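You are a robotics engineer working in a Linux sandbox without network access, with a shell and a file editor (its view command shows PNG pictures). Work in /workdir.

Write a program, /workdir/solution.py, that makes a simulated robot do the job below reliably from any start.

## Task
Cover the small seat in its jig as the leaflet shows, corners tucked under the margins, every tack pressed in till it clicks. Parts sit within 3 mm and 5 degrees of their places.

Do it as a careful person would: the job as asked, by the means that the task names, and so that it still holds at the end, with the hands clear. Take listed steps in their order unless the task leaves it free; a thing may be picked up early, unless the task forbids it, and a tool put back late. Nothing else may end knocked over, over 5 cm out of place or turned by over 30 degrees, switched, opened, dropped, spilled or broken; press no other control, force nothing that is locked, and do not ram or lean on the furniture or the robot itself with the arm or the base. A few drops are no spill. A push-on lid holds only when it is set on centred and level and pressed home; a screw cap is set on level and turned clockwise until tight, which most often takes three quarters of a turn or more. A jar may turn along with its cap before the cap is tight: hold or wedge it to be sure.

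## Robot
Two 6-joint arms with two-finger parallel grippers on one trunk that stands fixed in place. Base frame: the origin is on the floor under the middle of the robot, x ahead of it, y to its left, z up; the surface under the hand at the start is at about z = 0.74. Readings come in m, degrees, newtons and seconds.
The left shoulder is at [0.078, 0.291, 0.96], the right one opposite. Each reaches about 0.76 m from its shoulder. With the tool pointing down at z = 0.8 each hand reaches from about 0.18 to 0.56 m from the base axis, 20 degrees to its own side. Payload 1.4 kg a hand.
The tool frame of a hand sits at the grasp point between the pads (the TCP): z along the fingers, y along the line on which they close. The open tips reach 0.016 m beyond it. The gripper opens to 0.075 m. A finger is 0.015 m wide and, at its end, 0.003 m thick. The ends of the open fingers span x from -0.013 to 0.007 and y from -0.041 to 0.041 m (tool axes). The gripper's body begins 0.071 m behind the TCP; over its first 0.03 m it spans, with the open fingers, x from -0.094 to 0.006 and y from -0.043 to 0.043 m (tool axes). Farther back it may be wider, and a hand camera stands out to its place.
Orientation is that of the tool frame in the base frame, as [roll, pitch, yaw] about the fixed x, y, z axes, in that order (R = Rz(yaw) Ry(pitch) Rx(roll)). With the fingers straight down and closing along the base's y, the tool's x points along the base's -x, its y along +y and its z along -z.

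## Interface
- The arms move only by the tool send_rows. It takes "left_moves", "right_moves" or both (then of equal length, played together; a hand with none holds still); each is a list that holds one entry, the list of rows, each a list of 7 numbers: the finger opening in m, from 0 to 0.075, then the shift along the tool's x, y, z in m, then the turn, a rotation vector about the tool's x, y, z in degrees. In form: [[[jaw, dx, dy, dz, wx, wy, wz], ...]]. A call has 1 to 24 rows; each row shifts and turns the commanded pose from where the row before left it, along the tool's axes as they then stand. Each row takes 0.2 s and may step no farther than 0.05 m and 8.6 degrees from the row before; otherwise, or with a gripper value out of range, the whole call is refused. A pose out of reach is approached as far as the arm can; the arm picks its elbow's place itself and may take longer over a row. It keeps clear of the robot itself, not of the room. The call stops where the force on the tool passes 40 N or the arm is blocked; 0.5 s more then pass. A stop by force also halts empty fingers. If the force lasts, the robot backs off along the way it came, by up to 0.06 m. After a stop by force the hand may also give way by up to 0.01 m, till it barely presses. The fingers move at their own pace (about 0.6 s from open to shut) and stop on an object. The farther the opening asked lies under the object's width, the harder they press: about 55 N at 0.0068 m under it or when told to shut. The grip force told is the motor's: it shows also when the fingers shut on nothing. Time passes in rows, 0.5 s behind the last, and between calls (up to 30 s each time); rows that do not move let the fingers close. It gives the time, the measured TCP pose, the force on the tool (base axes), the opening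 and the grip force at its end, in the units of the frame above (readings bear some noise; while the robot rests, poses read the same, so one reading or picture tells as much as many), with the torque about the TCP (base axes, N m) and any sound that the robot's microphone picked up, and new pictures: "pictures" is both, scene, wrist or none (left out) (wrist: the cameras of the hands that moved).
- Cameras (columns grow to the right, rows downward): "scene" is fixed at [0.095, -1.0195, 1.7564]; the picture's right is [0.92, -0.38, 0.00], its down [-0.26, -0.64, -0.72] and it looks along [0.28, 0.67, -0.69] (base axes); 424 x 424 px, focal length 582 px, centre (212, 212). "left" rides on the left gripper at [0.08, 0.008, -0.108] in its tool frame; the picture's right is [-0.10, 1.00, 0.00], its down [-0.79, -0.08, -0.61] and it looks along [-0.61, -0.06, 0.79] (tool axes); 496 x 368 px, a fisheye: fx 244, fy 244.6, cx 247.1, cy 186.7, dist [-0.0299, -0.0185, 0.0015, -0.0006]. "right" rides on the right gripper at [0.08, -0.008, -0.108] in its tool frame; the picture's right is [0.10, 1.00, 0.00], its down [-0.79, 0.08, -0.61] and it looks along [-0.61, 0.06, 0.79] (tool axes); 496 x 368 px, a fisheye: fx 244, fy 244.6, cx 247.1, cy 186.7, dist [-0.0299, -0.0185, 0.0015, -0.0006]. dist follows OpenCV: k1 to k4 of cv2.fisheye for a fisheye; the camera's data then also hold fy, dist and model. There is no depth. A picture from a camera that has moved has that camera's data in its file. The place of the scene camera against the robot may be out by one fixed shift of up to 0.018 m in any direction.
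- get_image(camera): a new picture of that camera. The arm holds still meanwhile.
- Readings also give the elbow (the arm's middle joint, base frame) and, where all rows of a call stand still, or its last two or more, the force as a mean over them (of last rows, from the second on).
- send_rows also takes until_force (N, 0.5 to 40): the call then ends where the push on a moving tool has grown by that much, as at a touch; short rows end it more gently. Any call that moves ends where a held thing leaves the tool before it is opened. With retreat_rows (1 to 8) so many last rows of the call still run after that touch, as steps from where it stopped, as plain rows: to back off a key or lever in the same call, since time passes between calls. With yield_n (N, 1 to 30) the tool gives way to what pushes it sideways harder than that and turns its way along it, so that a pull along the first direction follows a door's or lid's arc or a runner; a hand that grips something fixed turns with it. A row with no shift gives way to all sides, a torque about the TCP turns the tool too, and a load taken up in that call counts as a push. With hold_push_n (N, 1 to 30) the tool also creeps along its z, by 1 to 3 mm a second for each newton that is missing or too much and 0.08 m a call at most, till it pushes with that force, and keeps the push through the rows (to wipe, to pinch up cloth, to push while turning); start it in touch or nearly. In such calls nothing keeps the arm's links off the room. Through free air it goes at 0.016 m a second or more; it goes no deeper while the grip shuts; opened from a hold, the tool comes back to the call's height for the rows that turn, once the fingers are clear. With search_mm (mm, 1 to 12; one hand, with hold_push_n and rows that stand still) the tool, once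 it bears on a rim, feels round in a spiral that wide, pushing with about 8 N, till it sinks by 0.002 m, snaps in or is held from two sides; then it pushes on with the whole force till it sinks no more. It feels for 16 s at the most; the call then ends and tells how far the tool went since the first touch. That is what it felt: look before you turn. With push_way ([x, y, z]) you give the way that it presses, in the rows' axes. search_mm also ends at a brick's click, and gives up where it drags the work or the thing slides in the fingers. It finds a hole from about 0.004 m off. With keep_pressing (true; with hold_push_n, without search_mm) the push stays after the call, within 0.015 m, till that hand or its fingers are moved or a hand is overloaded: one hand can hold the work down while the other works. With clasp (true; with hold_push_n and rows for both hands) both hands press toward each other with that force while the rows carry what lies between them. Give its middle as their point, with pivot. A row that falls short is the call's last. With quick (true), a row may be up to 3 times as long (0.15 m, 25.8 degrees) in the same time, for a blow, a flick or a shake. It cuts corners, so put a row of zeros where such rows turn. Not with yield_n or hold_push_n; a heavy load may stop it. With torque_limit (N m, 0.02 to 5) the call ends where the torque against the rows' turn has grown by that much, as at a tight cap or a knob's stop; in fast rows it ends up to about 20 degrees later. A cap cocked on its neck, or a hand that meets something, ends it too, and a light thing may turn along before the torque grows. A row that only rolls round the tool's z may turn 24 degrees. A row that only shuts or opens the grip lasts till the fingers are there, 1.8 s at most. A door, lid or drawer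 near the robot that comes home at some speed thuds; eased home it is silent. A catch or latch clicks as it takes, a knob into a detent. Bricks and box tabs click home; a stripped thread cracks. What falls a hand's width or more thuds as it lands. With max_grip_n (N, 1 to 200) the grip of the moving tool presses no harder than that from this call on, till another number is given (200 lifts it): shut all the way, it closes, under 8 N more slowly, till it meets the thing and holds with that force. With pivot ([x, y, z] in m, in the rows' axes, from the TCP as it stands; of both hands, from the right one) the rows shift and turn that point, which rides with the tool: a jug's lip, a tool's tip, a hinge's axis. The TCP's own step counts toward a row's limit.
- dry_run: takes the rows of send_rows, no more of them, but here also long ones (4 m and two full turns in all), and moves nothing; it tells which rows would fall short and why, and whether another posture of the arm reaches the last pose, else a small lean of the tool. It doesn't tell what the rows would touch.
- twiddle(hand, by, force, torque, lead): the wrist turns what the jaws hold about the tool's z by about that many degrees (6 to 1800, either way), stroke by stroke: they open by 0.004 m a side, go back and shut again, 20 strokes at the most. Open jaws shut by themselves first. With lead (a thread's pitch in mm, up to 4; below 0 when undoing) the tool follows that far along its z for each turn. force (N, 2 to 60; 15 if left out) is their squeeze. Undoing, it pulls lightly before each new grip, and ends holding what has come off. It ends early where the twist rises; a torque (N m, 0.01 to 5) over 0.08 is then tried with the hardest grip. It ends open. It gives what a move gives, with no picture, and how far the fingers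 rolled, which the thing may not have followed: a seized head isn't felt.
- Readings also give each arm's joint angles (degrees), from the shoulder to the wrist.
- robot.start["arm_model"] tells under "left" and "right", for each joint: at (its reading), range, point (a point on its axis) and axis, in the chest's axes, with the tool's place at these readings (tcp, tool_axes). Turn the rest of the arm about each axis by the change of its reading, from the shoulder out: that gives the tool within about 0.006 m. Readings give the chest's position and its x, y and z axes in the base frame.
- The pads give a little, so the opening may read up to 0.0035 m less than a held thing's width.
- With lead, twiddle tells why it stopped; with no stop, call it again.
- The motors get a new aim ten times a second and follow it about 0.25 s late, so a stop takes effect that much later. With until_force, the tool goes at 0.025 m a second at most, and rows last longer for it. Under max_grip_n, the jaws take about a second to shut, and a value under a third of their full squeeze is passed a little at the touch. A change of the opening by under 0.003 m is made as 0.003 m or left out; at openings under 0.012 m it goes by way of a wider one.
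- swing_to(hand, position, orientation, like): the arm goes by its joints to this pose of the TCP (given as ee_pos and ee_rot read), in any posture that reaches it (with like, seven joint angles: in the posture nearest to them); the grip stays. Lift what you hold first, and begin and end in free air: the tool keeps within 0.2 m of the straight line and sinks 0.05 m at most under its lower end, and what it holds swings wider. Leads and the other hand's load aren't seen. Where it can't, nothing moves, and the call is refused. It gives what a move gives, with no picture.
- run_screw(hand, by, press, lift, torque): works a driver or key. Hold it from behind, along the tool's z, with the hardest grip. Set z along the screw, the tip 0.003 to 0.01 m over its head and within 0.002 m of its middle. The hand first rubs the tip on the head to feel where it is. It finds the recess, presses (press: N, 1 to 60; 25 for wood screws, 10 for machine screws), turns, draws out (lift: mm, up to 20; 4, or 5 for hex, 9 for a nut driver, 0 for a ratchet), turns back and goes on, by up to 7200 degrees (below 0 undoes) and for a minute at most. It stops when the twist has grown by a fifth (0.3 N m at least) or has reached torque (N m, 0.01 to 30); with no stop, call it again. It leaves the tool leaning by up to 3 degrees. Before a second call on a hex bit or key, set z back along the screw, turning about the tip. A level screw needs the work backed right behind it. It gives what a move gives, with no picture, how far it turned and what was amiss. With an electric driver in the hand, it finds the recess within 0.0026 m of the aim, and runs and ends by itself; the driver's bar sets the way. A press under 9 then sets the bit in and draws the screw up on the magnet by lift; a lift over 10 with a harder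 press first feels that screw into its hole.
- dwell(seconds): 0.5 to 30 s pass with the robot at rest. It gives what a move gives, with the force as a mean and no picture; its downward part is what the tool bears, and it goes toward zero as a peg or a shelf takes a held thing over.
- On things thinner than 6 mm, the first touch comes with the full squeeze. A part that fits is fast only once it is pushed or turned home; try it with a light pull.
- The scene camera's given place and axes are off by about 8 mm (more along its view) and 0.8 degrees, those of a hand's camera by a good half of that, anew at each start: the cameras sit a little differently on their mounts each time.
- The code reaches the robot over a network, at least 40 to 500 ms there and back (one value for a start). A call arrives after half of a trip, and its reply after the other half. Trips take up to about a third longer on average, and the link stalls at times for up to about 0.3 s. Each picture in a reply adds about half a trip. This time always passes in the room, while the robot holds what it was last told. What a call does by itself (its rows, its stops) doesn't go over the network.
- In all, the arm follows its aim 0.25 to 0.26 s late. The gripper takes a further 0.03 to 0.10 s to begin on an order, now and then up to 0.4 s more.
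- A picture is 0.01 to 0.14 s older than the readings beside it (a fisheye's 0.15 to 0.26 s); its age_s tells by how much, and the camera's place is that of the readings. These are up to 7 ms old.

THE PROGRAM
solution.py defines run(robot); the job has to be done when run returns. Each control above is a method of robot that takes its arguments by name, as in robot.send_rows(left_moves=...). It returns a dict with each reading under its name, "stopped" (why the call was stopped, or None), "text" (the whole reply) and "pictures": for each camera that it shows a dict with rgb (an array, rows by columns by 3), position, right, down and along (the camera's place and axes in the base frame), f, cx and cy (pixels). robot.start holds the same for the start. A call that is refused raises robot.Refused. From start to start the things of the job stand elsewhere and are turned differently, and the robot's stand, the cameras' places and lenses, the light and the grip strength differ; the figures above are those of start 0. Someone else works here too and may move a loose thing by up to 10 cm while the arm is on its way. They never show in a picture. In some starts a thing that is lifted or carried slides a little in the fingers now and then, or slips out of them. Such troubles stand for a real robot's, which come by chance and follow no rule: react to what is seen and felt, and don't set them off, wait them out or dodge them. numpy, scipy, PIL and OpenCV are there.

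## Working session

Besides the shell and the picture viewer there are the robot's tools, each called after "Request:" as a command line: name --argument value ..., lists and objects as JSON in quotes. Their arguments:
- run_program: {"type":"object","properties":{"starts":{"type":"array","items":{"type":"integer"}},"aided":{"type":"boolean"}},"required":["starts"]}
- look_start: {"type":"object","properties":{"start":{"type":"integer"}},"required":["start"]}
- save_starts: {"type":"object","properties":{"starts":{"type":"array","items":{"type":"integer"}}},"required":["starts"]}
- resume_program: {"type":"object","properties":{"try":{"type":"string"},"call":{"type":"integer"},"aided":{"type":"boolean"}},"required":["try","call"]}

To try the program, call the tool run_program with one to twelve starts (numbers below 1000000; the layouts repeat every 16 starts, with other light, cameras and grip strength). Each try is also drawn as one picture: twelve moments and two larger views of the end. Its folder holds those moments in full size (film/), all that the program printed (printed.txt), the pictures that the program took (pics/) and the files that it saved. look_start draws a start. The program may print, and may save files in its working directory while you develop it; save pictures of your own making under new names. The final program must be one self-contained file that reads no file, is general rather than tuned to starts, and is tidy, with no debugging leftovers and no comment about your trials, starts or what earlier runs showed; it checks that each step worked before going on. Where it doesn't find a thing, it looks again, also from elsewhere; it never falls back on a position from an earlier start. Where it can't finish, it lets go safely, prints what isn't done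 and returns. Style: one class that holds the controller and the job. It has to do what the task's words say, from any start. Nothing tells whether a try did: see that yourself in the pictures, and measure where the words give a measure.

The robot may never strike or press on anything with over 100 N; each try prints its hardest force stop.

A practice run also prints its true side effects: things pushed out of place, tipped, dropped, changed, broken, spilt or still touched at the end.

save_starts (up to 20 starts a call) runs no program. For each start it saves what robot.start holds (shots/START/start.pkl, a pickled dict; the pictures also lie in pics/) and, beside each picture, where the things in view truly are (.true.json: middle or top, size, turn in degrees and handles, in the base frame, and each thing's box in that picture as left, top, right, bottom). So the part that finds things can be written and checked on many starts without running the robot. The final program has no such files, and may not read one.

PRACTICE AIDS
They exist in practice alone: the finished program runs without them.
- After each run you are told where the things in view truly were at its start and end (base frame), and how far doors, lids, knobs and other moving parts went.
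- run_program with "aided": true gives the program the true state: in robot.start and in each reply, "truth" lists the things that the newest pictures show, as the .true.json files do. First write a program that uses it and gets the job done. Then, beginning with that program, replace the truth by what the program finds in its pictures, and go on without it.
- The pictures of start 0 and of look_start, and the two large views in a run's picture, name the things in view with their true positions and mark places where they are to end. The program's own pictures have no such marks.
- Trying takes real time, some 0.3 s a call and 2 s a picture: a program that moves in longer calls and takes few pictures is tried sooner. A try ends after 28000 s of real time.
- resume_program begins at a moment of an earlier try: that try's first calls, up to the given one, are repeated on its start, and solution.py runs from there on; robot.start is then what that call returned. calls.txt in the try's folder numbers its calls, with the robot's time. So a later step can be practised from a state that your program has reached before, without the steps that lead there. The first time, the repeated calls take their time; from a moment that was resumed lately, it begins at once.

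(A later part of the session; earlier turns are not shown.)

```bash
cd /workdir && sed -n 850,1250p core.py
```

```text
            _, _, boxes, middles = cv2.connectedComponentsWithStats(mask.astype(np.uint8))
            for box, middle in zip(boxes[1:], middles[1:]):
                size = view.grain[int(middle[1]), int(middle[0])]
                known = any(np.linalg.norm(project(view, tack.head) - middle) * size < 0.012 for tack in tacks)
                if not known and size < 0.0014 and area < box[4] * size ** 2 < 5e-4 and max(box[2:4]) * size < 0.035:
                    tack = self.fit_tack(view, middle - 0.5 * (mask is blobs))
                    if (tack.score > score and self.is_brown(view, tack.head)
                            and all(np.linalg.norm(tack.head - other.head) > 0.012 for other in tacks)):
                        tacks.append(tack)
        return tacks

    @staticmethod
    def is_brown(view, head):
        """Whether a tack's head would have its colour; linen in the shade is as dark, but grey."""
        points = head + np.vstack([0.002 * CIRCLE, 0.0045 * CIRCLE]) @ view.rot.T[:2]
        return np.percentile(sample(view.brown, project(view, points)), 70) > 0.055

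    def ground_under(self, point):
        """The height of what a tack would rest on at a place."""
        boxes = np.array(FIXTURES)
        over = (boxes[:, 0:4:2] < point[:2]).all(1) & (boxes[:, 1:4:2] > point[:2]).all(1)
        return boxes[over, 5].max(initial=TABLE)

    def fit_tack(self, view, pixel, like=None):
        """The tack at a pixel that best explains a picture: lying, standing in a rack or, less likely, upside down."""
        found = []
        grounds = (RIM,) if self.ground_under(on_level(view, pixel, RIM)) == RIM else (0., TABLE, RACK_HOLES[0, 2])
        for ground in grounds if like is None else (like.ground,):
            start = on_level(view, pixel, ground + 0.006)
            if like is None and ground not in [self.ground_under(start + np.r_[0.007 * way, 0]) for way in CIRCLE[::4]]:
                continue
            patch = self.patch(view, start)
            if patch.seen < 0.3:
                continue

            def place(poses):
                rise = np.radians(poses[:, 3])
                height = ground + HEAD_RADIUS * np.abs(np.cos(rise)) + HEAD_HALF * np.abs(np.sin(rise))
                heads = start + np.c_[poses[:, :2], 0 * rise] + np.outer((height - start[2]) / patch.ray[2], patch.ray)
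                return heads, tack_axis(poses[:, 2], poses[:, 3])

            shifts = (0, 0.0035, -0.0035)
            kinds = [list(product(shifts, shifts, range(0, 360, 20), [0])), [(0, 0, 0, 90)]]
            if like is not None:
                kinds = [[(0, 0, bearing(like.axis), np.degrees(np.arcsin(like.axis[2])).round())]]
            elif np.linalg.norm(RACK_HOLES[:, :2] - start[:2], axis=1).min() < 0.006 and ground == RACK_HOLES[0, 2]:
                kinds = [[(0, 0, 0, -90)]]
            for poses in kinds:
                poses = np.array(poses, float)
                pose = poses[tack_match(patch, *place(poses)).argmax()]
                steps = np.diag([0.002, 0.002, 10, 10])[:2 if abs(pose[3]) > 80 else 3]
                for _ in range(16):
                    poses = pose + np.vstack([0 * pose, steps, -steps])
                    if len(steps) > 2 and like is None:
                        poses[:, 3] = self.pin_rise(*place(poses), ground)
                    scores = tack_match(patch, *place(poses))
                    pose, steps = poses[scores.argmax()], steps * (0.5 if scores.argmax() == 0 else 1)
                    if steps[0, 0] < 0.0001:
                        break
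                head, axis = (values[0] for values in place(pose[None]))
                tack = Bag(head=head, axis=axis, ground=ground, score=scores.max() + 0.1 * (pose[3] < -80), tries=0)
                if axis[2] > -0.9 and like is None:
                    tack.score -= 100 * self.misfit(tack)
                found.append(tack)
        return max(found, key=lambda tack: tack.score - 0.1 * (tack.axis[2] > 0.9), default=Bag(score=0.))

    def pin_rise(self, heads, axes, ground):
        """By how many degrees the pins of lying tacks have to slope up to clear the mat's edge."""
        level = unit(axes * [1, 1, 0])
        along = np.arange(0.006, PIN_END, 0.001)
        points = heads[:, None] + along[:, None] * level[:, None]
        over = (points[..., 0] > MAT_FRONT) & (np.abs(points[..., 1]) < MAT_SIDE)
        slopes = over * np.arctan2(PIN_RADIUS - ground - HEAD_RADIUS, along)
        return np.degrees(slopes.max(1)).clip(0, 40) * (ground < 0)

    def misfit(self, tack):
        """How far a tack's head would be sunk into something, or would hang in the air."""
        across = unit(np.cross(tack.axis, [0.001, 0, 1]))
        rim = tack.head + HEAD_RADIUS * CIRCLE @ np.array([across, np.cross(tack.axis, across)])
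        rim = np.vstack([rim + side * HEAD_HALF * tack.axis for side in (1, -1)])
        gap = box_gaps(rim, np.array(FIXTURES)).min()
        return max(abs(gap) - 0.0015, 0)

    # ---------------------------------------------------------------- keeping clear

    def shelf(self):
        """The box of the robot's own front."""
        front, _, top = self.heading.T @ (SHELF - self.origin)
        return -1, front, -1, 1, top - 0.055, top

    def obstacles(self):
        heads = [bounds([hole + (TACK_TOP - HEAD_RADIUS) * UP], HEAD_RADIUS)
                 for hole, state in zip(PLY_HOLES, self.holes) if state != 'empty']
        return np.array(sum(self.boxes.values(), []) + heads + [self.shelf()])

    def clearance(self, pos, rot, jaw, ground=None, prey=None):
        """The least gap between the hand at a pose and anything else.

        A ground that the hand is meant to graze counts less, and so does the tack that it is after, which gives way.
        """
        balls, boxes = HAND if jaw is None else hand_balls(jaw), self.obstacles()
        points = pos + balls[:, :3] @ rot.T
        if ground is not None:
            boxes[np.abs(boxes[:, 5] - ground) < 0.0025, 5] -= 0.003
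        gaps = box_gaps(points, boxes).min(1)
        for tack in self.tacks:
            if pos[2] < 0.1 and np.linalg.norm(tack.head - pos) < 0.2:
                near = tack_gaps(points, tack)
                gaps = np.minimum(gaps, np.maximum(near + 0.001, near / 4) if tack is prey else near)
        return (gaps - balls[:, 3]).min()

    def reaches(self, arm, pos, rot, rise=0.025):
        """Whether the arm gets to a pose and to one above it with some joint travel to spare."""
        for lift in {0, rise}:
            goal = self.posture(arm, pos + lift * UP, rot) if self.stretch(arm, pos + lift * UP, rot) < 0.52 else None
            if goal is None or min((goal.q - arm.low).min(), (arm.high - goal.q).min()) < 0.03:
                return False
        return True

    def stretch(self, arm, pos, rot):
        """How far the wrist would be from the shoulder at a pose."""
        wrist = self.origin + self.heading @ (pos - rot @ [0.044, 0, 0.1665]) - arm.points[0]
        out, fingers = unit(wrist * [1, 1, 0]), self.heading @ rot[:, 2]
        return np.linalg.norm(wrist - 0.074 * unit(out * (fingers @ out) + UP * fingers[2]) - 0.02 * out - 0.041 * UP)

    def above(self, arm, pos, rot, rise):
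        """A place over a pose, drawn back as far as the arm needs, or None."""
        places = (pos + [-back, 0, rise] for back in (0, 0.004, 0.01, 0.02, 0.03, 0.045))
        return next((place for place in places if self.reaches(arm, place, rot, 0)), None)

    def nearest_arms(self, point):
        place = self.origin + self.heading @ point
        return sorted(self.arms.values(), key=lambda arm: np.linalg.norm(place - arm.points[0]))

    def radial(self, arm, point):
        """The bearing of a point from the arm's foot."""
        return bearing(point - self.foot(arm))

    def vantage(self, arm, point, distance, side):
        """A free pose from which the hand's camera looks down on a point, or None."""
        for pitch, farther in ((-5, 0), (-5, 0.03), (10, 0.02), (10, 0.06), (25, 0.06), (25, 0.1), (35, 0.13)):
            for turned in (0, 30, -30, 60, -60, 90, -90):
                rot = attitude(self.radial(arm, point) + side + turned, pitch)
                pos = point - rot @ (arm.camera_pos + (distance + farther) * np.array([-0.33, 0, 0.944]))
                if self.clearance(pos, rot, 0.06) > 0.012 and self.reaches(arm, pos, rot, 0):
                    return pos, rot
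        return None

    # ---------------------------------------------------------------- moving

    def send(self, arm, rows, rest=0, **options):
        """Play rows and then so many still ones, 24 to a call."""
        rows = rows + [[float(arm.jaw)] + [0.] * 6] * rest
        for i in range(0, len(rows), 24):
            try:
                self.take(self.robot.send_rows(**{arm.side + '_moves': [rows[i:i + 24]]}, **options))
            except self.robot.Refused as refusal:
                arm.aim = arm.now.pos, arm.now.rot
                raise Trouble(f'a move was refused ({refusal})') from refusal
            if self.reply['stopped']:
                arm.aim = arm.now.pos, arm.now.rot
                break
        return self.reply

    def rows_to(self, arm, pos, rot, step):
        """Rows that take the arm's aim straight to a pose as the readings give it."""
        here, axes = arm.aim
        twist = rotvec(axes.T @ rot)
        count = int(max(np.linalg.norm(pos - here) / step, np.degrees(np.linalg.norm(twist)) / 8.4)) + 1
        rows = []
        for _ in range(count):
            rows.append([float(v) for v in (arm.jaw, *(axes.T @ (pos - here) / count), *np.degrees(twist / count))])
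            axes = axes @ turn(twist / count)
        arm.aim = pos, rot
        return rows

    def move(self, arm, *poses, step=0.03, **options):
        """Go through poses of the jig's frame in straight lines."""
        goals = [self.goal(arm, pos, rot) for pos, rot in poses]
        return self.send(arm, [row for goal in goals for row in self.rows_to(arm, goal.pos, goal.rot, step)], **options)

    def nudge(self, arm, shift, spin=(0, 0, 0), step=0.01, **options):
        """Shift and turn the aim by so much in the jig's frame."""
        pos, rot = arm.aim
        return self.send(arm, self.rows_to(arm, pos + self.heading @ shift, turn(self.heading @ spin) @ rot, step),
                         **options)

    def lag(self, arm):
        """How far the tool is from its aim, in the jig's axes."""
        return self.heading.T @ (arm.now.pos - arm.aim[0])

    def resync(self, arm):
        """In free air the tool follows its aim; where it is far off (over 1), the robot has cut the aim short."""
        off = max(np.linalg.norm(self.lag(arm)) / 0.012, np.linalg.norm(rotvec(arm.aim[1].T @ arm.now.rot)) / 0.05)
        if off > 1:
            arm.aim = arm.now.pos, arm.now.rot
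        return off

    def ease(self, arm, shift, spin, rows=2, swirl=0., **options):
        """Shift and turn the aim with a dying quiver, which keeps the joints from sticking, circling by swirl."""
        pos, rot = arm.aim
        quivering = []
        for k in range(1, rows + 8):
            share, size = min(k / rows, 1), min((rows + 7 - k) / 8, 1)
            circle = swirl * np.array([np.cos(k * 1.3), np.sin(k * 1.3), 0]) * ramp(k, rows, 0.5 * rows)
            quivering += self.rows_to(arm, pos + share * shift + circle,
                                      turn(share * spin) @ rot @ turn((-1) ** k * size * QUIVER), 0.045)
        return self.send(arm, quivering, **options)

    def steer(self, arm, pos, rot, gain=1., **options):
        """Ease the aim on by as much as the tool is off a pose, which makes up for a load's sag."""
        goal = self.goal(arm, pos, rot)
        return self.ease(arm, gain * (goal.pos - arm.now.pos), gain * rotvec(goal.rot @ arm.now.rot.T), **options)

    def close_in(self, arm, pos, rot, within=0.0008, rows=2, give=0.013):
        """Steer till the tool is at a pose, or is held up by more than it may give; the height matters least."""
        for attempt in range(4):
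            blocked = self.reply['stopped'] or self.lag(arm)[2] > give
            if blocked or np.linalg.norm((pos - self.tool(arm)[0]) * [1, 1, 0.3]) < within:
                break
            self.steer(arm, pos, rot, gain=0.7 if attempt else 1, rows=2 if attempt else rows)

    def settle(self, arm, pos, rot, within=0.0007, rows=2):
        """Go to a near pose in free air and take out what the soft joints leave over."""
        goal = self.goal(arm, pos, rot)
        self.ease(arm, goal.pos - arm.aim[0], rotvec(goal.rot @ arm.aim[1].T), rows)
        self.close_in(arm, pos, rot, within)
        if np.linalg.norm((pos - self.tool(arm)[0]) * [1, 1, 0.5]) > 0.004:
            raise Trouble(f'the {arm.side} hand doesn\'t get to its place')
        self.resync(arm)

    def raised(self, arm, pos, rot, level):
        """Joint angles for a pose lifted to a level, drawn in if it is out of reach there."""
        inward = unit((self.foot(arm) - pos) * [1, 1, 0])
        for back in (0, 0.02, 0.05, -0.03, -0.06):
            goal = self.posture(arm, np.r_[pos[:2], max(pos[2], level)] + back * inward, rot)
            if goal is not None:
                return goal.q
        return None

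    def route(self, arm, pos, rot, goal):
        """Joint angles from here to a goal, by way of the lowest level at which the hand stays clear."""
        here, axes = self.tool(arm)
        offset = self.heading @ here + self.origin - arm.now.pos, self.heading @ pos + self.origin - goal.pos
        twist = (rotvec(self.heading @ axes @ arm.now.rot.T), rotvec(self.heading @ rot @ goal.rot.T))
        best = (-np.inf, None)
        for level in (-1, 0.06, 0.09, 0.125, 0.16, 0.21):
            stops = [arm.now.q, goal.q]
            if level > 0:
                if level < min(here[2], pos[2]):
                    continue
                stops[1:1] = [self.raised(arm, p, r, level) for p, r in ((here, axes), (pos, rot)) if p[2] < level]
                if any(q is None for q in stops):
                    continue
            legs = [np.linspace(a, b, int(np.abs((b - a) * [2, 2, 1.5, 1, 1, 1]).max() / 0.13) + 2)[1:]
                    for a, b in zip(stops, stops[1:])]
            way = np.vstack([arm.now.q] + legs)
            gaps, places = [], []
            for share, q in zip(np.linspace(0, 1, len(way)), way):
                p, r = forward(arm, q)[:2]
                p = self.heading.T @ (p + (1 - share) * offset[0] + share * offset[1] - self.origin)
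                r = self.heading.T @ turn((1 - share) * twist[0] + share * twist[1]) @ r
                gaps.append(self.clearance(p, r, arm.jaw if arm.held is None else arm.width))
                places.append(p)
            gone = np.r_[0, np.cumsum(np.linalg.norm(np.diff(places, axis=0), axis=1))]
            wanted = np.minimum(0.7 * gaps[0] + 0.2 * gone, 0.7 * gaps[-1] + 0.2 * (gone[-1] - gone))
            spare = (gaps - np.minimum(wanted, 0.025 + 0.01 * (arm.held is not None)))[1:-1].min(initial=1)
            if spare > best[0] and min(gaps[1:]) > min(0, gaps[0]):
                best = (spare, legs)
                if spare > -0.001:
                    break
        if best[1] is None:
            raise Trouble(f'the {arm.side} hand has no clear way')
        return best[1]

    def travel(self, arm, pos, rot, jaw=None):
        """Go to a pose in free air, by the joints and over whatever is in the way."""
        self.resync(arm)
        goal = self.goal(arm, pos, rot)
        arm.jaw = arm.jaw if jaw is None else jaw
        rows = [[float(arm.jaw)] + [0.] * 6] * (3 if arm.held is None and arm.jaw < arm.width - 0.005 else 0)
        for leg in self.route(arm, pos, rot, goal):
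            for q in leg:
                rows += self.rows_to(arm, *forward(arm, q)[:2], 0.048)
            rows.append([float(arm.jaw)] + [0.] * 6)
        self.send(arm, rows, rest=1)
        if self.reply['stopped']:
            raise Trouble(str(self.reply['stopped']).split(';')[0])
        if self.resync(arm) > 2:
            raise Trouble(f'the {arm.side} arm fell short of its place')

    def grip(self, arm, jaw, force=None, **options):
        arm.jaw = jaw
        if force is not None:
            options['max_grip_n'] = force
        self.send(arm, [], rest=1 if force is None else 4, **options)
        return arm.width

    def picture(self, arm):
        """A picture from the hand's camera, taken once the arm is at rest."""
        for _ in range(3):
            before = arm.now.q
            self.send(arm, [], rest=1, pictures='wrist')
            if np.abs(arm.now.q - before).max() < np.radians(0.25):
                break
        return self.make_view(arm, self.reply['pictures'][arm.side])

    # ---------------------------------------------------------------- finding the jig

    def park(self, arm):
        side = 1 if arm.side == 'left' else -1
        place = self.heading.T @ ([0.27, side * 0.53, 1.0] - self.origin)
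        self.travel(arm, place, self.heading.T @ attitude(side * 45, 15))

    def use(self, arm):
        """One arm works at a time; the other waits at its side."""
        if self.active is not None and self.active is not arm:
            self.park(self.active)
        self.active = arm

    def visit(self, arm, pose, jaw):
        """Take an empty hand to a pose, if there is one; tells whether it got there."""
        if pose is None:
            return False
        self.use(arm)
        try:
            self.travel(arm, *pose, jaw=jaw)
        except Trouble:
            return False
        return True

    def find_rack(self, arm):
        """Look for the arm's own rack; returns the picture, the marks of its holes and its middle in the base frame."""
        side, holes = (1, RACK_HOLES[:5]) if arm.side == 'left' else (-1, RACK_HOLES[5:])
        for x, y, z in ((0.38, 0.3, 0.97), (0.38, 0.2, 0.97), (0.38, 0.42, 0.97), (0.3, 0.3, 0.95), (0.44, 0.3, 0.94)):
            self.attempt(self.travel, arm, np.array([x, side * y, z]) - self.origin, attitude(), 0.075)
            view = self.picture(arm)
            pixels = wood_holes(view.rgb)
            seen = on_level(view, pixels, holes[0, 2])
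            for inner in (holes, holes[[0, 1, 2, 4]], holes[[0, 1, 3, 4]], holes[[0, 2, 3, 4]]):
                _, pairs, _, _ = match_pattern(inner[:, :2], seen[:, :2], np.arange(-30, 31, 2), 0.35, 0.006)
                if len(pairs) == len(inner):
                    middle = np.mean([seen[k] - inner[i] + holes[2] for i, k in pairs], 0)
                    return view, [(None, inner[i], pixels[k], 0.15) for i, k in pairs], middle + self.origin
        raise Trouble(f'the {arm.side} rack of the jig is nowhere to be seen')

    def find_jig(self):
        """Set the jig's frame by its two racks."""
        left, right = self.arms.values()
        first, second = (left, right) if left.now.pos[1] > -right.now.pos[1] else (right, left)
        self.park(second)
        found = {}
        for arm in (first, second):
            found[arm.side] = self.find_rack(arm)
            self.park(arm)
        self.heading = about_z(bearing(found['left'][2] - found['right'][2]) - 90)
        self.origin = (found['left'][2] + found['right'][2]) / 2 - self.heading @ RACK_HOLES.mean(0)
        self.boxes = {'fixtures': FIXTURES}
        for view, marks, _ in found.values():
            self.learn(view, marks)
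        for flap in self.corners + self.margins:
            self.set_flap(flap, -35, 2)
        for slab in (self.foam, self.ply):
            self.boxes[slab.name] = [bounds(slab.home + SLAB_CORNERS, 0)]

    def survey(self):
        """Show each hand's camera the jig from many sides, which tells the arm's errors."""
        for slab, side, arm in ((self.ply, -1, self.arms['right']), (self.foam, 1, self.arms['left'])):
            for x, y, z, yaw, pitch in SURVEY:
                if self.visit(arm, (np.array([x, side * y, z]), attitude(side * yaw, pitch)), 0.075):
                    view = self.picture(arm)
                    if slab.part is None:
                        self.spot_slab(view, slab, slab.home)
                    self.learn(view, self.find_marks(view))
        feet = [self.foot(arm) + self.fit[arm.params][BASE] for arm in self.arms.values()]
        self.heading = about_z(90 - bearing(feet[0] - feet[1]))
        self.origin = np.mean([arm.points[0] for arm in self.arms.values()], 0) - self.heading @ np.mean(feet, 0)
        for _ in range(4):
            self.refit(self.sightings)

    # ---------------------------------------------------------------- the foam and the ply

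    def spot_slab(self, view, slab, around):
        """Seek a slab's two finger holes in a picture and give the slab a fresh pose by them."""
        pairs = []
        for z in {slab.home[2], slab.seated, slab.seated + 0.025, slab.seated + 0.05}:
            places, scores = ring_map(view, np.r_[around[:2], z], np.eye(3)[:2], FINGER_HOLE_RADIUS, 0.15, slab.name)
            first = places[scores.argmax()]
            scores = scores * (np.abs(np.linalg.norm(places - first, axis=1) - 0.058) < 0.007)
            rough = np.array([first, places[scores.argmax()]])
            pairs += [(scores.max(), hole_pair(view, rough, lean)) for lean in LEANS if scores.max() > 0.5]
        if not pairs:
            return False
        plainness, best = max(pairs, key=lambda pair: pair[0] + pair[1].score)
        for step in (0, 4, 4, 2, 2, 1, 1):
            best = max([best] + [hole_pair(view, best.ends, best.lean + step * way) for way in CIRCLE[::4]],
                       key=lambda pair: pair.score)
        if plainness + best.score < 1.1:
            return False
        middle, rot = best.ends.mean(0), about_z(bearing((best.ends[0] - best.ends[1]) @ best.tilt) % 180 - 90)
        on_battens = on_level(view, project(view, middle), slab.home[2])
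```

```bash
cd /workdir && sed -n 1250,1640p core.py
```

```text
        on_battens = on_level(view, project(view, middle), slab.home[2])
        if np.linalg.norm(on_battens - slab.home) < 0.03 and abs(middle[2] - slab.home[2]) < 0.04:
            self.set_slab(slab, on_battens, rot, [0.015, 0.015, 0.0003, 0.002, 0.002, 0.06])
        else:
            self.set_slab(slab, middle, best.tilt @ rot, [0.02, 0.02, 0.02, 0.03, 0.03, 0.06])
        return True

    def find_slab(self, slab, around):
        """Look for a slab where it should be, and then all along its way to the seat."""
        slab.part = None
        for place in [around, around + [-0.07, 0, 0]] + [slab.home * [0, share, 1] for share in (0, 0.5, 1, 1.3, -0.4)]:
            for arm in self.nearest_arms(place):
                if self.visit(arm, self.slab_vantage(arm, place), 0.075):
                    view = self.picture(arm)
                    found = self.spot_slab(view, slab, place)
                    self.learn(view, self.find_marks(view))
                    if found and not self.is_sunk(slab):
                        return
                    slab.part = None
                    break
        raise Trouble(f'the {slab.name} is nowhere to be seen')

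    def is_sunk(self, slab):
        """Whether a slab would lie in what is in the seat already; then the holes seen aren't its own."""
        pose = self.fit[slab.part]
        return np.linalg.norm(pose[:2]) < 0.02 and pose[2] < self.floor + slab.thickness / 2

    def look_at(self, place):
        """Look down on a place from well above, with the working arm if it can; None if neither gets there."""
        for arm in [self.active] + self.nearest_arms(place):
            if self.visit(arm, self.slab_vantage(arm, place), 0.075):
                return self.look(arm)
        return None

    def slab_vantage(self, arm, place):
        for pitch, distance in ((5, 0.2), (15, 0.2), (25, 0.22), (35, 0.24)):
            rot = attitude(self.radial(arm, place), pitch)
            pos = place - rot @ (arm.camera_pos + distance * np.array([-0.3, 0, 0.954]))
            if (self.clearance(pos, rot, 0.075) > 0.02 and self.stretch(arm, pos, rot) < 0.5
                    and self.reaches(arm, pos, rot, 0)):
                return pos, rot
        return None

    def slab_pose(self, arm, slab, held, place, least=0., steepest=20):
        """The tool's pose that has a held slab's lowest edge at a place's height, as level as the reach allows."""
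        for tilt in np.radians(np.arange(0, steepest + 1, 2)):
            axes = turn([0, -tilt, 0])
            rot = axes @ held.rot.T
            pos = place + max(slab.half[0] * np.sin(tilt), least) * UP + slab.thickness * axes[:, 2] - rot @ held.pos
            if self.stretch(arm, pos, rot) < 0.508:
                return pos, rot
        return None, None

    def plan_carry(self, slab, place, drop):
        """The arm, the slab's pose in its tool's axes and how far the slab is to drop at a place; or None."""
        middle, axes = self.fit[slab.part][:3], turn(self.fit[slab.part][3:])
        ways = [(abs(pitch - 25) / 6 + abs(roll) / 5 + tilt / 3 + more / 0.008 + (arm is not self.active) / 2,
                 arm.side, pitch, roll, tilt, drop + more)
                for arm in self.arms.values() for pitch in (0, 10, 18, 25, 28, 31, 33)
                for roll in range(-6, 7, 3) for tilt in (0, 4, 8, 10) for more in (0, 0.008)]
        for _, side, pitch, roll, tilt, fall in sorted(ways):
            arm, (offset, rot) = self.arms[side], slab_hold(pitch, roll, slab.depth)
            held = Bag(pos=-rot.T @ offset, rot=rot.T)
            poses = [(middle + axes @ offset, axes @ rot), self.slab_pose(arm, slab, held, place, fall, tilt),
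                     self.slab_pose(arm, slab, held, np.r_[place[:2], CARRY], 0, tilt + 8)]
            if all(pos is not None and self.reaches(arm, pos, rot, 0) and self.clearance(pos, rot, None) > 0.002
                   for pos, rot in poses):
                return arm, held, fall
        return None

    def take_slab(self, arm, slab, held):
        """Put the fingertips into a slab's two holes and pinch the web between them."""
        def grasp(rise):
            rot = turn(self.fit[slab.part][3:]) @ held.rot.T
            return self.above(arm, self.fit[slab.part][:3] - rot @ held.pos, rot, rise), rot

        self.travel(arm, *grasp(0.055), jaw=0.075)
        if sum(mark[0] == slab.part for mark in self.look(arm).marks) < 2:
            raise Trouble(f'the {slab.name} isn\'t where it was')
        arm.jaw = 0.054
        self.settle(arm, *grasp(slab.depth + 0.007), within=0.001, rows=4)
        self.steer(arm, *grasp(0), rows=4)
        if self.tool(arm)[0][2] > grasp(0)[0][2] + 0.005:
            raise Trouble(f'the fingers don\'t go into the {slab.name}\'s holes')
        if not 0.018 < self.grip(arm, 0, slab.squeeze) < 0.05:
            raise Trouble(f'the fingers don\'t get hold of the {slab.name}')

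    def check_hold(self, arm, name, least):
        if arm.width < least or self.reply['stopped']:
            raise Trouble(f'the {name} has left the fingers')

    def see_held_slab(self, arm, slab, held):
        """Measure how a slab hangs in the fingers."""
        self.check_hold(arm, slab.name, 0.015)
        view = self.picture(arm)
        pos, rot = view.tool_pos, view.tool_rot
        fit = outline_fit(view, slab, pos + rot @ held.pos, rot @ held.rot)
        self.note(arm, 'held', fit)
        if fit is not None:
            shift, spin = rot.T @ (fit[0] - pos) - held.pos, rotvec(rot.T @ fit[1] @ held.rot.T)
            trust = 1 if np.linalg.norm(shift) > 0.003 else 0.6
            held.pos, held.rot = held.pos + trust * shift, turn(trust * spin) @ held.rot

    def lift_slab(self, arm, slab, held):
        """Raise a slab over the flaps, out from under a margin if it lies close to the seat, and level it."""
        _, y, top = self.fit[slab.part][:3]
        aside = np.clip(0.286 - abs(y), 0, 0.025) * np.sign(y) * (abs(y) > 0.2 and top < RIM)
        slab.part = None
        self.boxes.pop(slab.name)
        pos, rot = self.tool(arm)
        steps = ((0, 0.012), (aside, 0.022), (aside, max(CARRY + slab.thickness - top, 0.022)))
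        places = [self.above(arm, pos + [0, shift, 0], rot, rise) for shift, rise in steps]
        if any(place is None for place in places):
            places = [self.above(arm, pos, rot, rise) for _, rise in steps]
        self.move(arm, *((place, rot) for place in places), step=0.015)
        self.see_held_slab(arm, slab, held)
        self.resync(arm)
        pos, rot = self.tool(arm)
        corners = pos + (held.pos + (SLAB_CORNERS - slab.thickness * UP) @ held.rot.T) @ rot.T
        if corners[:, 2].min() < CARRY - 0.014:
            level = self.slab_pose(arm, slab, held, np.r_[corners.mean(0)[:2] - [0.01, 0], CARRY])
            if level[0] is not None and self.reaches(arm, *level, 0):
                self.steer(arm, *level, rows=4)
                self.see_held_slab(arm, slab, held)

    def carry_slab(self, slab, place, drop):
        """Take a slab by its finger holes and let it down at a place, or first where the other arm can get at it."""
        plan = self.plan_carry(slab, place, drop)
        if plan is None:
            place = slab.halfway
            plan = self.plan_carry(slab, place, 0.002)
        if plan is None:
            raise Trouble(f'neither arm can carry the {slab.name} from where it lies')
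        arm, held, drop = plan
        self.use(arm)
        self.note(arm, 'plan', arm.side, np.degrees(np.arcsin(held.rot[2, :2])), drop, place)
        self.take_slab(arm, slab, held)
        start = self.tool(arm)
        self.lift_slab(arm, slab, held)

        def over(height, least=0.):
            return self.slab_pose(arm, slab, held, np.r_[place[:2], height], least)

        across = over(CARRY - self.lag(arm)[2] - 0.004)
        if across[0] is None:
            self.move(arm, (start[0] + 0.005 * UP, start[1]), step=0.015)
            raise Trouble(f'the {slab.name} hangs askew')
        self.move(arm, across, step=0.025)
        self.see_held_slab(arm, slab, held)
        self.steer(arm, *over(CARRY - 0.012))
        self.see_held_slab(arm, slab, held)
        self.close_in(arm, *over(RIM + 0.008), rows=6, give=0.006)
        self.check_hold(arm, slab.name, 0.015)
        self.note(arm, 'entry', over(RIM + 0.008)[0])
        self.steer(arm, *over(place[2] - 0.001, drop), rows=12, swirl=0.0008)
        if not drop and not self.reply['stopped']:
            self.ease(arm, self.goal(arm, *over(place[2] - 0.001)).pos - arm.aim[0], np.zeros(3), rows=16, swirl=0.002)
        self.note(arm, 'down')

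    def let_go(self, arm, jaw, rise=0.04):
        """Open the fingers and draw the hand up."""
        self.grip(arm, jaw)
        self.draw_up(arm, rise)

    def draw_up(self, arm, rise):
        pos, rot = self.tool(arm)
        if np.linalg.norm(self.lag(arm)) > 0.008:
            self.send(arm, self.rows_to(arm, arm.now.pos, arm.now.rot, 0.012))
        if pos[2] < 0.12:
            place = self.above(arm, pos, rot, rise)
            self.nudge(arm, rise * UP if place is None else place - pos, step=0.012)

    def seat_slab(self, slab):
        """Bring a slab into the seat. If it keeps lying high, it is taken out and the linen is spread again."""
        around, lowerings = slab.home, 0
        for _ in range(14):
            if slab.part is None:
                self.find_slab(slab, around)
            pose = self.fit[slab.part]
            self.note(self.active, 'found', pose)
            low = pose[2] < slab.seated + 0.004
            if low and np.linalg.norm(pose[:2]) < 0.0028 and np.abs(pose[3:]).max() < 0.04:
                self.boxes.pop(slab.name)
                self.floor = slab.seated
                return
            around = pose[:3].copy()
            try:
                if lowerings < 2 or low and abs(pose[1]) < 0.05:
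                    self.carry_slab(slab, self.floor * UP, slab.drop)
                    lowerings += abs(self.tool(self.active)[0][1]) < 0.05
                elif abs(pose[1]) < 0.24:
                    self.carry_slab(slab, slab.halfway, 0.002)
                else:
                    lowerings = 0
                    for flap in self.margins + self.corners:
                        self.attempt(self.spread, flap)
                    continue
            except Trouble as trouble:
                print(f'{trouble}; looking again')
            if slab.part is None:
                around = np.r_[self.tool(self.active)[0][:2], slab.seated]
                for flap in self.corners + self.margins:
                    self.set_flap(flap, -47, 9)
            slab.part = None
            self.let_go(self.active, 0.053)
            self.loosen()
        raise Trouble(f'the {slab.name} doesn\'t sit in the middle of the seat')

    # ---------------------------------------------------------------- the corners and the margins

    def plan_sweep(self, flap, sense):
        """The arm, the tool's axes and the way for shut fingers that sweep a flap in and lay it flat (sense 1), or out.

        Fingers that overhang the flap or point at its hinge tend to jam it.
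        """
        ways, push = [], sense * flap.inward
        for arm in self.arms.values():
            radial = self.radial(arm, flap.pivot)
            for turned, pitch, roll in product(range(-120, 121, 15), SWEEP_PITCHES, (0, 15, -15)):
                rot = attitude(radial + turned, pitch, roll)
                points = SHUT_FINGERS @ rot.T
                height, ahead = points[:, 2] - points[:, 2].min(), points @ push
                edge, higher = (np.where(height < limit, ahead, -1).argmax() for limit in (0.009, 0.025))
                overhang = np.degrees(np.arctan((ahead[higher] - ahead[edge]) / 0.016))
                cost = (max(overhang, 8) / 12 + 5 * max(rot[:, 2] @ flap.inward + 0.25 * (sense < 0), 0)
                        + abs(turned) / 90 + abs(roll) / 30 + abs(pitch - 12) / 60 + (arm is not self.active) / 2)
                ways.append((cost, arm, rot, points[edge], points[height.argmin()], overhang))
        for _, arm, rot, edge, tip, overhang in sorted(ways, key=lambda way: way[0]):
            reach = 0.0315 - 0.002 * (overhang > 30) - 0.001 * min(flap.tries, 2) - 0.003 * (sense < 0)
            angles = np.linspace(-70 if overhang < 25 else -60, 15, 6) if sense > 0 else np.linspace(100, -35, 9)
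            sweep = [(0.047, angles[0] + 20 * (sense < 0))] + [(reach, angle) for angle in angles]
            for along in (0,) if not len(flap.eyelets) else (0.03, -0.03, flap.half - 0.017, 0.017 - flap.half):
                hinge = flap.pivot + along * flap.axis
                way = [hinge + radius * turn(np.radians(angle) * flap.axis) @ UP - edge for radius, angle in sweep]
                if sense > 0:
                    way += [hinge + 0.016 * flap.inward + 0.013 * UP - tip, hinge + 0.022 * flap.inward - tip]
                way = [np.maximum(pos, [-1, -1, self.floor + 0.001 - tip[2]]) for pos in way]
                way.insert(0, way[0] + (0.03 if sense > 0 else 0.06) * UP)
                if (all(self.stretch(arm, pos, rot) < 0.506 for pos in way)
                        and all(self.clearance(pos + 0.002 * UP, rot, 0., RIM) > 0.0028 for pos in way if sense > 0)
                        and all(self.clearance(pos, rot, None) > 0.002 for pos in way)
                        and all(self.reaches(arm, way[k], rot, 0) for k in (0, 1, -1))):
                    return arm, rot, way
        raise Trouble(f'neither hand can get at the {flap.name}')

    def sweep(self, flap, sense):
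        box = self.boxes.pop(flap.name, [])
        arm, rot, way = self.plan_sweep(flap, sense)
        self.use(arm)
        self.note(arm, 'fold', flap.name, arm.side, np.round(way[1], 3), np.round(rot[:, 2], 2), np.round(rot[:, 0], 2))
        self.boxes[flap.name] = box
        self.travel(arm, way[0], rot, jaw=0.)
        self.settle(arm, way[1], rot, within=0.002, rows=4)
        self.move(arm, *((pos, rot) for pos in way[2:]), step=0.006)
        return arm

    def spread(self, flap):
        """Turn a flap back out, in case a slab has brushed it in."""
        self.set_flap(flap, 0, 45)
        flap.part = None
        self.draw_up(self.sweep(flap, -1), 0.03)
        self.set_flap(flap, -47, 9)

    def fold(self, flap):
        """Sweep a flap in from outside and press it down on the ply."""
        arm = self.sweep(flap, 1)
        self.nudge(arm, -0.004 * UP, rest=1)
        self.nudge(arm, 0.03 * UP)
        self.set_flap(flap, 91.3, 1.5)
        self.boxes.pop(flap.name)

    def lies_flat(self, view, flap):
        """Whether a flap's linen covers the ply; a margin that is folded only once has to show its eyelets there."""
        if len(flap.eyelets) and sum(mark[0] == flap.part for mark in view.marks) >= 2:
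            return True
        pixels = project(view, [flap.pivot + inward * flap.inward + along * flap.half * flap.axis
                                for inward in (0.018, 0.022, 0.026) for along in (-0.3, -0.15, 0.15, 0.3)])
        shares = looks_like('linen', view, sample(view.rgb, pixels)) * sample(view.free, pixels)
        self.note(self.active, 'corner', flap.name, shares.mean())
        return shares.mean() > 0.7 and (flap.tries > 1 or not len(flap.eyelets))

    def fold_flaps(self, flaps):
        for _ in range(4):
            for flap in flaps:
                try:
                    self.fold(flap)
                except Trouble as trouble:
                    print(f'{trouble}; trying again')
                    self.let_go(self.active, 0.)
                    self.set_flap(flap, 91.3, 1.5)
                flap.tries += 1
            self.loosen()
            for place in [np.array([0.01, 0, RIM])] + [flap.pivot + 0.02 * flap.inward for flap in flaps]:
                view = self.look_at(place) if flaps else None
                flaps = [flap for flap in flaps if view is None or not self.lies_flat(view, flap)]
            if not flaps:
                return
            for flap in flaps:
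                self.set_flap(flap, 0, 45)
                flap.part = None
        raise Trouble(f'the {flaps[0].name} doesn\'t stay down')

    # ---------------------------------------------------------------- tacks

    def grasps(self, tack):
        """Ways to take a tack, each with its merit: across the head, by the pin or end to end."""
        if abs(tack.axis[2]) > 0.85:
            yaws = range(-165, 181, 15)
            ways = list(product(['head'], yaws, [0], [(0.028, 0, 0), (0.022, 0, 0), (0.028, -0.004, 0)]))
            ways += product(['pin'] if tack.axis[2] > 0 else [], yaws, [0.0135], [(0.018, 0, 0)])
        else:
            yaws = bearing(tack.axis) + np.array([0, 180])
            jaws = [(0.028, 0, 0)] + [(0.022, 0, aside) for aside in (0, 0.002, -0.002, 0.0035, -0.0035, 0.005, -0.005)]
            ways = list(product(['head'], yaws, (0, 0.003, -0.003), jaws))
            ways += product(['pin'], yaws, (0.012, 0.015, 0.018), [(0.014, 0, 0), (0.009, 0, 0)])
            ways += product(['ends'], yaws + 90, [0.007], [(0.032, ahead, 0) for ahead in (0, 0.003, -0.003)])
        for kind, yaw, along, (jaw, ahead, aside) in ways:
            point = tack.head + along * tack.axis + about_z(yaw) @ [ahead, aside, 0]
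            depth = min(0.0045 if kind == 'pin' else 0.006, point[2] - tack.ground - 0.0012)
            for pitch in PITCHES:
                rot = attitude(yaw, pitch)
                pos = point - rot @ [-0.002 + 0.005 * np.sin(np.radians(pitch)), 0, 0.013]
                pos[2] = point[2] - depth + finger_extent(rot, -UP)
                gap = self.clearance(pos, rot, jaw, tack.ground, tack)
                if gap > -0.001 - 0.0004 * min(tack.tries, 3):
                    merit = (1000 * min(gap, 0.0035) - {'head': 0, 'pin': 1.2, 'ends': 1.5}[kind] - abs(pitch - 5) / 60
                             - 150 * (abs(along) * (kind == 'head') + abs(ahead)) - 50 * abs(aside) + 20 * jaw)
                    yield Bag(kind=kind, pos=pos, rot=rot, jaw=jaw, yaw=yaw, pitch=pitch, merit=merit)

    def steep_grasp(self, arm, tack):
        """A grasp from which the hand can go on to hold the tack pin down over the seat, or None."""
        if tack.axis[2] < -0.9:
            grasps = [grasp for grasp in self.grasps(tack) if grasp.pitch > 45]
            grasps.sort(key=lambda grasp: abs(wrap(grasp.yaw - self.radial(arm, tack.head))) / 60 - grasp.merit)
            return next((grasp for grasp in grasps if self.reaches(arm, grasp.pos, grasp.rot)), None)
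        if abs(tack.axis[2]) > 0.1 or tack.ground > 0:
            return None
        rot = attitude(bearing(-tack.axis), -STEEP)
        pos = tack.head + tack.axis * (0.0055 - finger_extent(rot, tack.axis))
        pos[2] = tack.ground + 0.0015 + finger_extent(rot, -UP)
        if self.clearance(pos, rot, 0.027, tack.ground) > 0.002 and self.reaches(arm, pos, rot):
            return Bag(kind='head', pos=pos, rot=rot, jaw=0.027)
        return None

    def lay_bys(self, arm, start):
        """Free places on the mat, the handiest first, where a tack would lie right for an arm's steep grasp.

        With no arm named, the tack may lie any way.
        """
        spots = [np.array([x, y, HEAD_RADIUS]) for x in (-0.16, -0.18, -0.09) for y in np.arange(-0.42, 0.43, 0.03)]
        spots.sort(key=lambda spot: np.linalg.norm(spot) + 0.5 * np.linalg.norm(spot - start) + 0.1 * (spot[0] < -0.17))
        for head in spots:
            near = min([np.linalg.norm(tack.head - head) for tack in self.tacks], default=1)
            if near < 0.04 or box_gaps(head[None], self.obstacles()[2:]).min() < 0.022:
                continue
            yaws = np.arange(-133, 134, 7) if arm else np.array([90, -90, 45, -45, 135, -135])
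            if arm:
                suits = [all(self.steep_grasp(arm, Bag(head=head + [shift, 0, 0], axis=tack_axis(yaw, 0), ground=0.))
                             for shift in (0.005, -0.005)) for yaw in yaws]
                leeway = distance_transform_cdt(np.r_[False, suits, False])[1:-1]
                yaws = [yaws[k] for k in np.argsort(-leeway) if leeway[k] > 1][:4]
            for yaw in yaws:
                yield Bag(head=head, axis=tack_axis(yaw, 0), ground=0., tries=0)

    def lay_pose(self, arm, held, place, margin=0.0025):
        """The tool's pose that lays a held tack on its side at a place, or None."""
        for pitch in lay_pitches(held):
            rot = attitude(bearing(place.axis) - bearing(attitude(0, pitch) @ held.axis), pitch)
            pos = place.head - rot @ held.head
            pos[2] = 0.001 + max(tack_extent(rot @ held.axis, -UP) - (rot @ held.head)[2], finger_extent(rot, -UP))
            if self.clearance(pos, rot, 0.034, 0.) > margin and self.reaches(arm, pos, rot):
                return pos, rot
        return None

    def note_tacks(self, view, place):
        """Renew the list of loose tacks by a picture; it is trusted most round the place that it is aimed at.

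        Shadows at the seat can look like tacks, so what shows there counts as tried already and comes last.
        """
        taken = [self.hole_place(index) for index, state in enumerate(self.holes) if state != 'empty']
        taken += list(self.on_part(self.ply.part, FINGER_HOLES))
        seen = [tack for tack in self.see_tacks(view) if tack.head[0] < MAT_BACK
                and np.linalg.norm((taken - tack.head)[:, :2], axis=1).min() > 0.018]
        for tack in seen:
            at_seat = bool(np.all(np.abs(tack.head[:2]) < (0.125, 0.145)))
            tack.tries = max([old.tries for old in self.tacks + self.phantoms
                              if np.linalg.norm(old.head - tack.head) < 0.018], default=2 * at_seat)
        unseen = [old for old in self.tacks if all(np.linalg.norm(old.head - tack.head) > 0.018 for tack in seen)]
        self.tacks = seen
        for old in unseen:
            if np.linalg.norm((old.head - place)[:2]) > 0.05 or self.patch(view, old.head).seen < 0.8:
```

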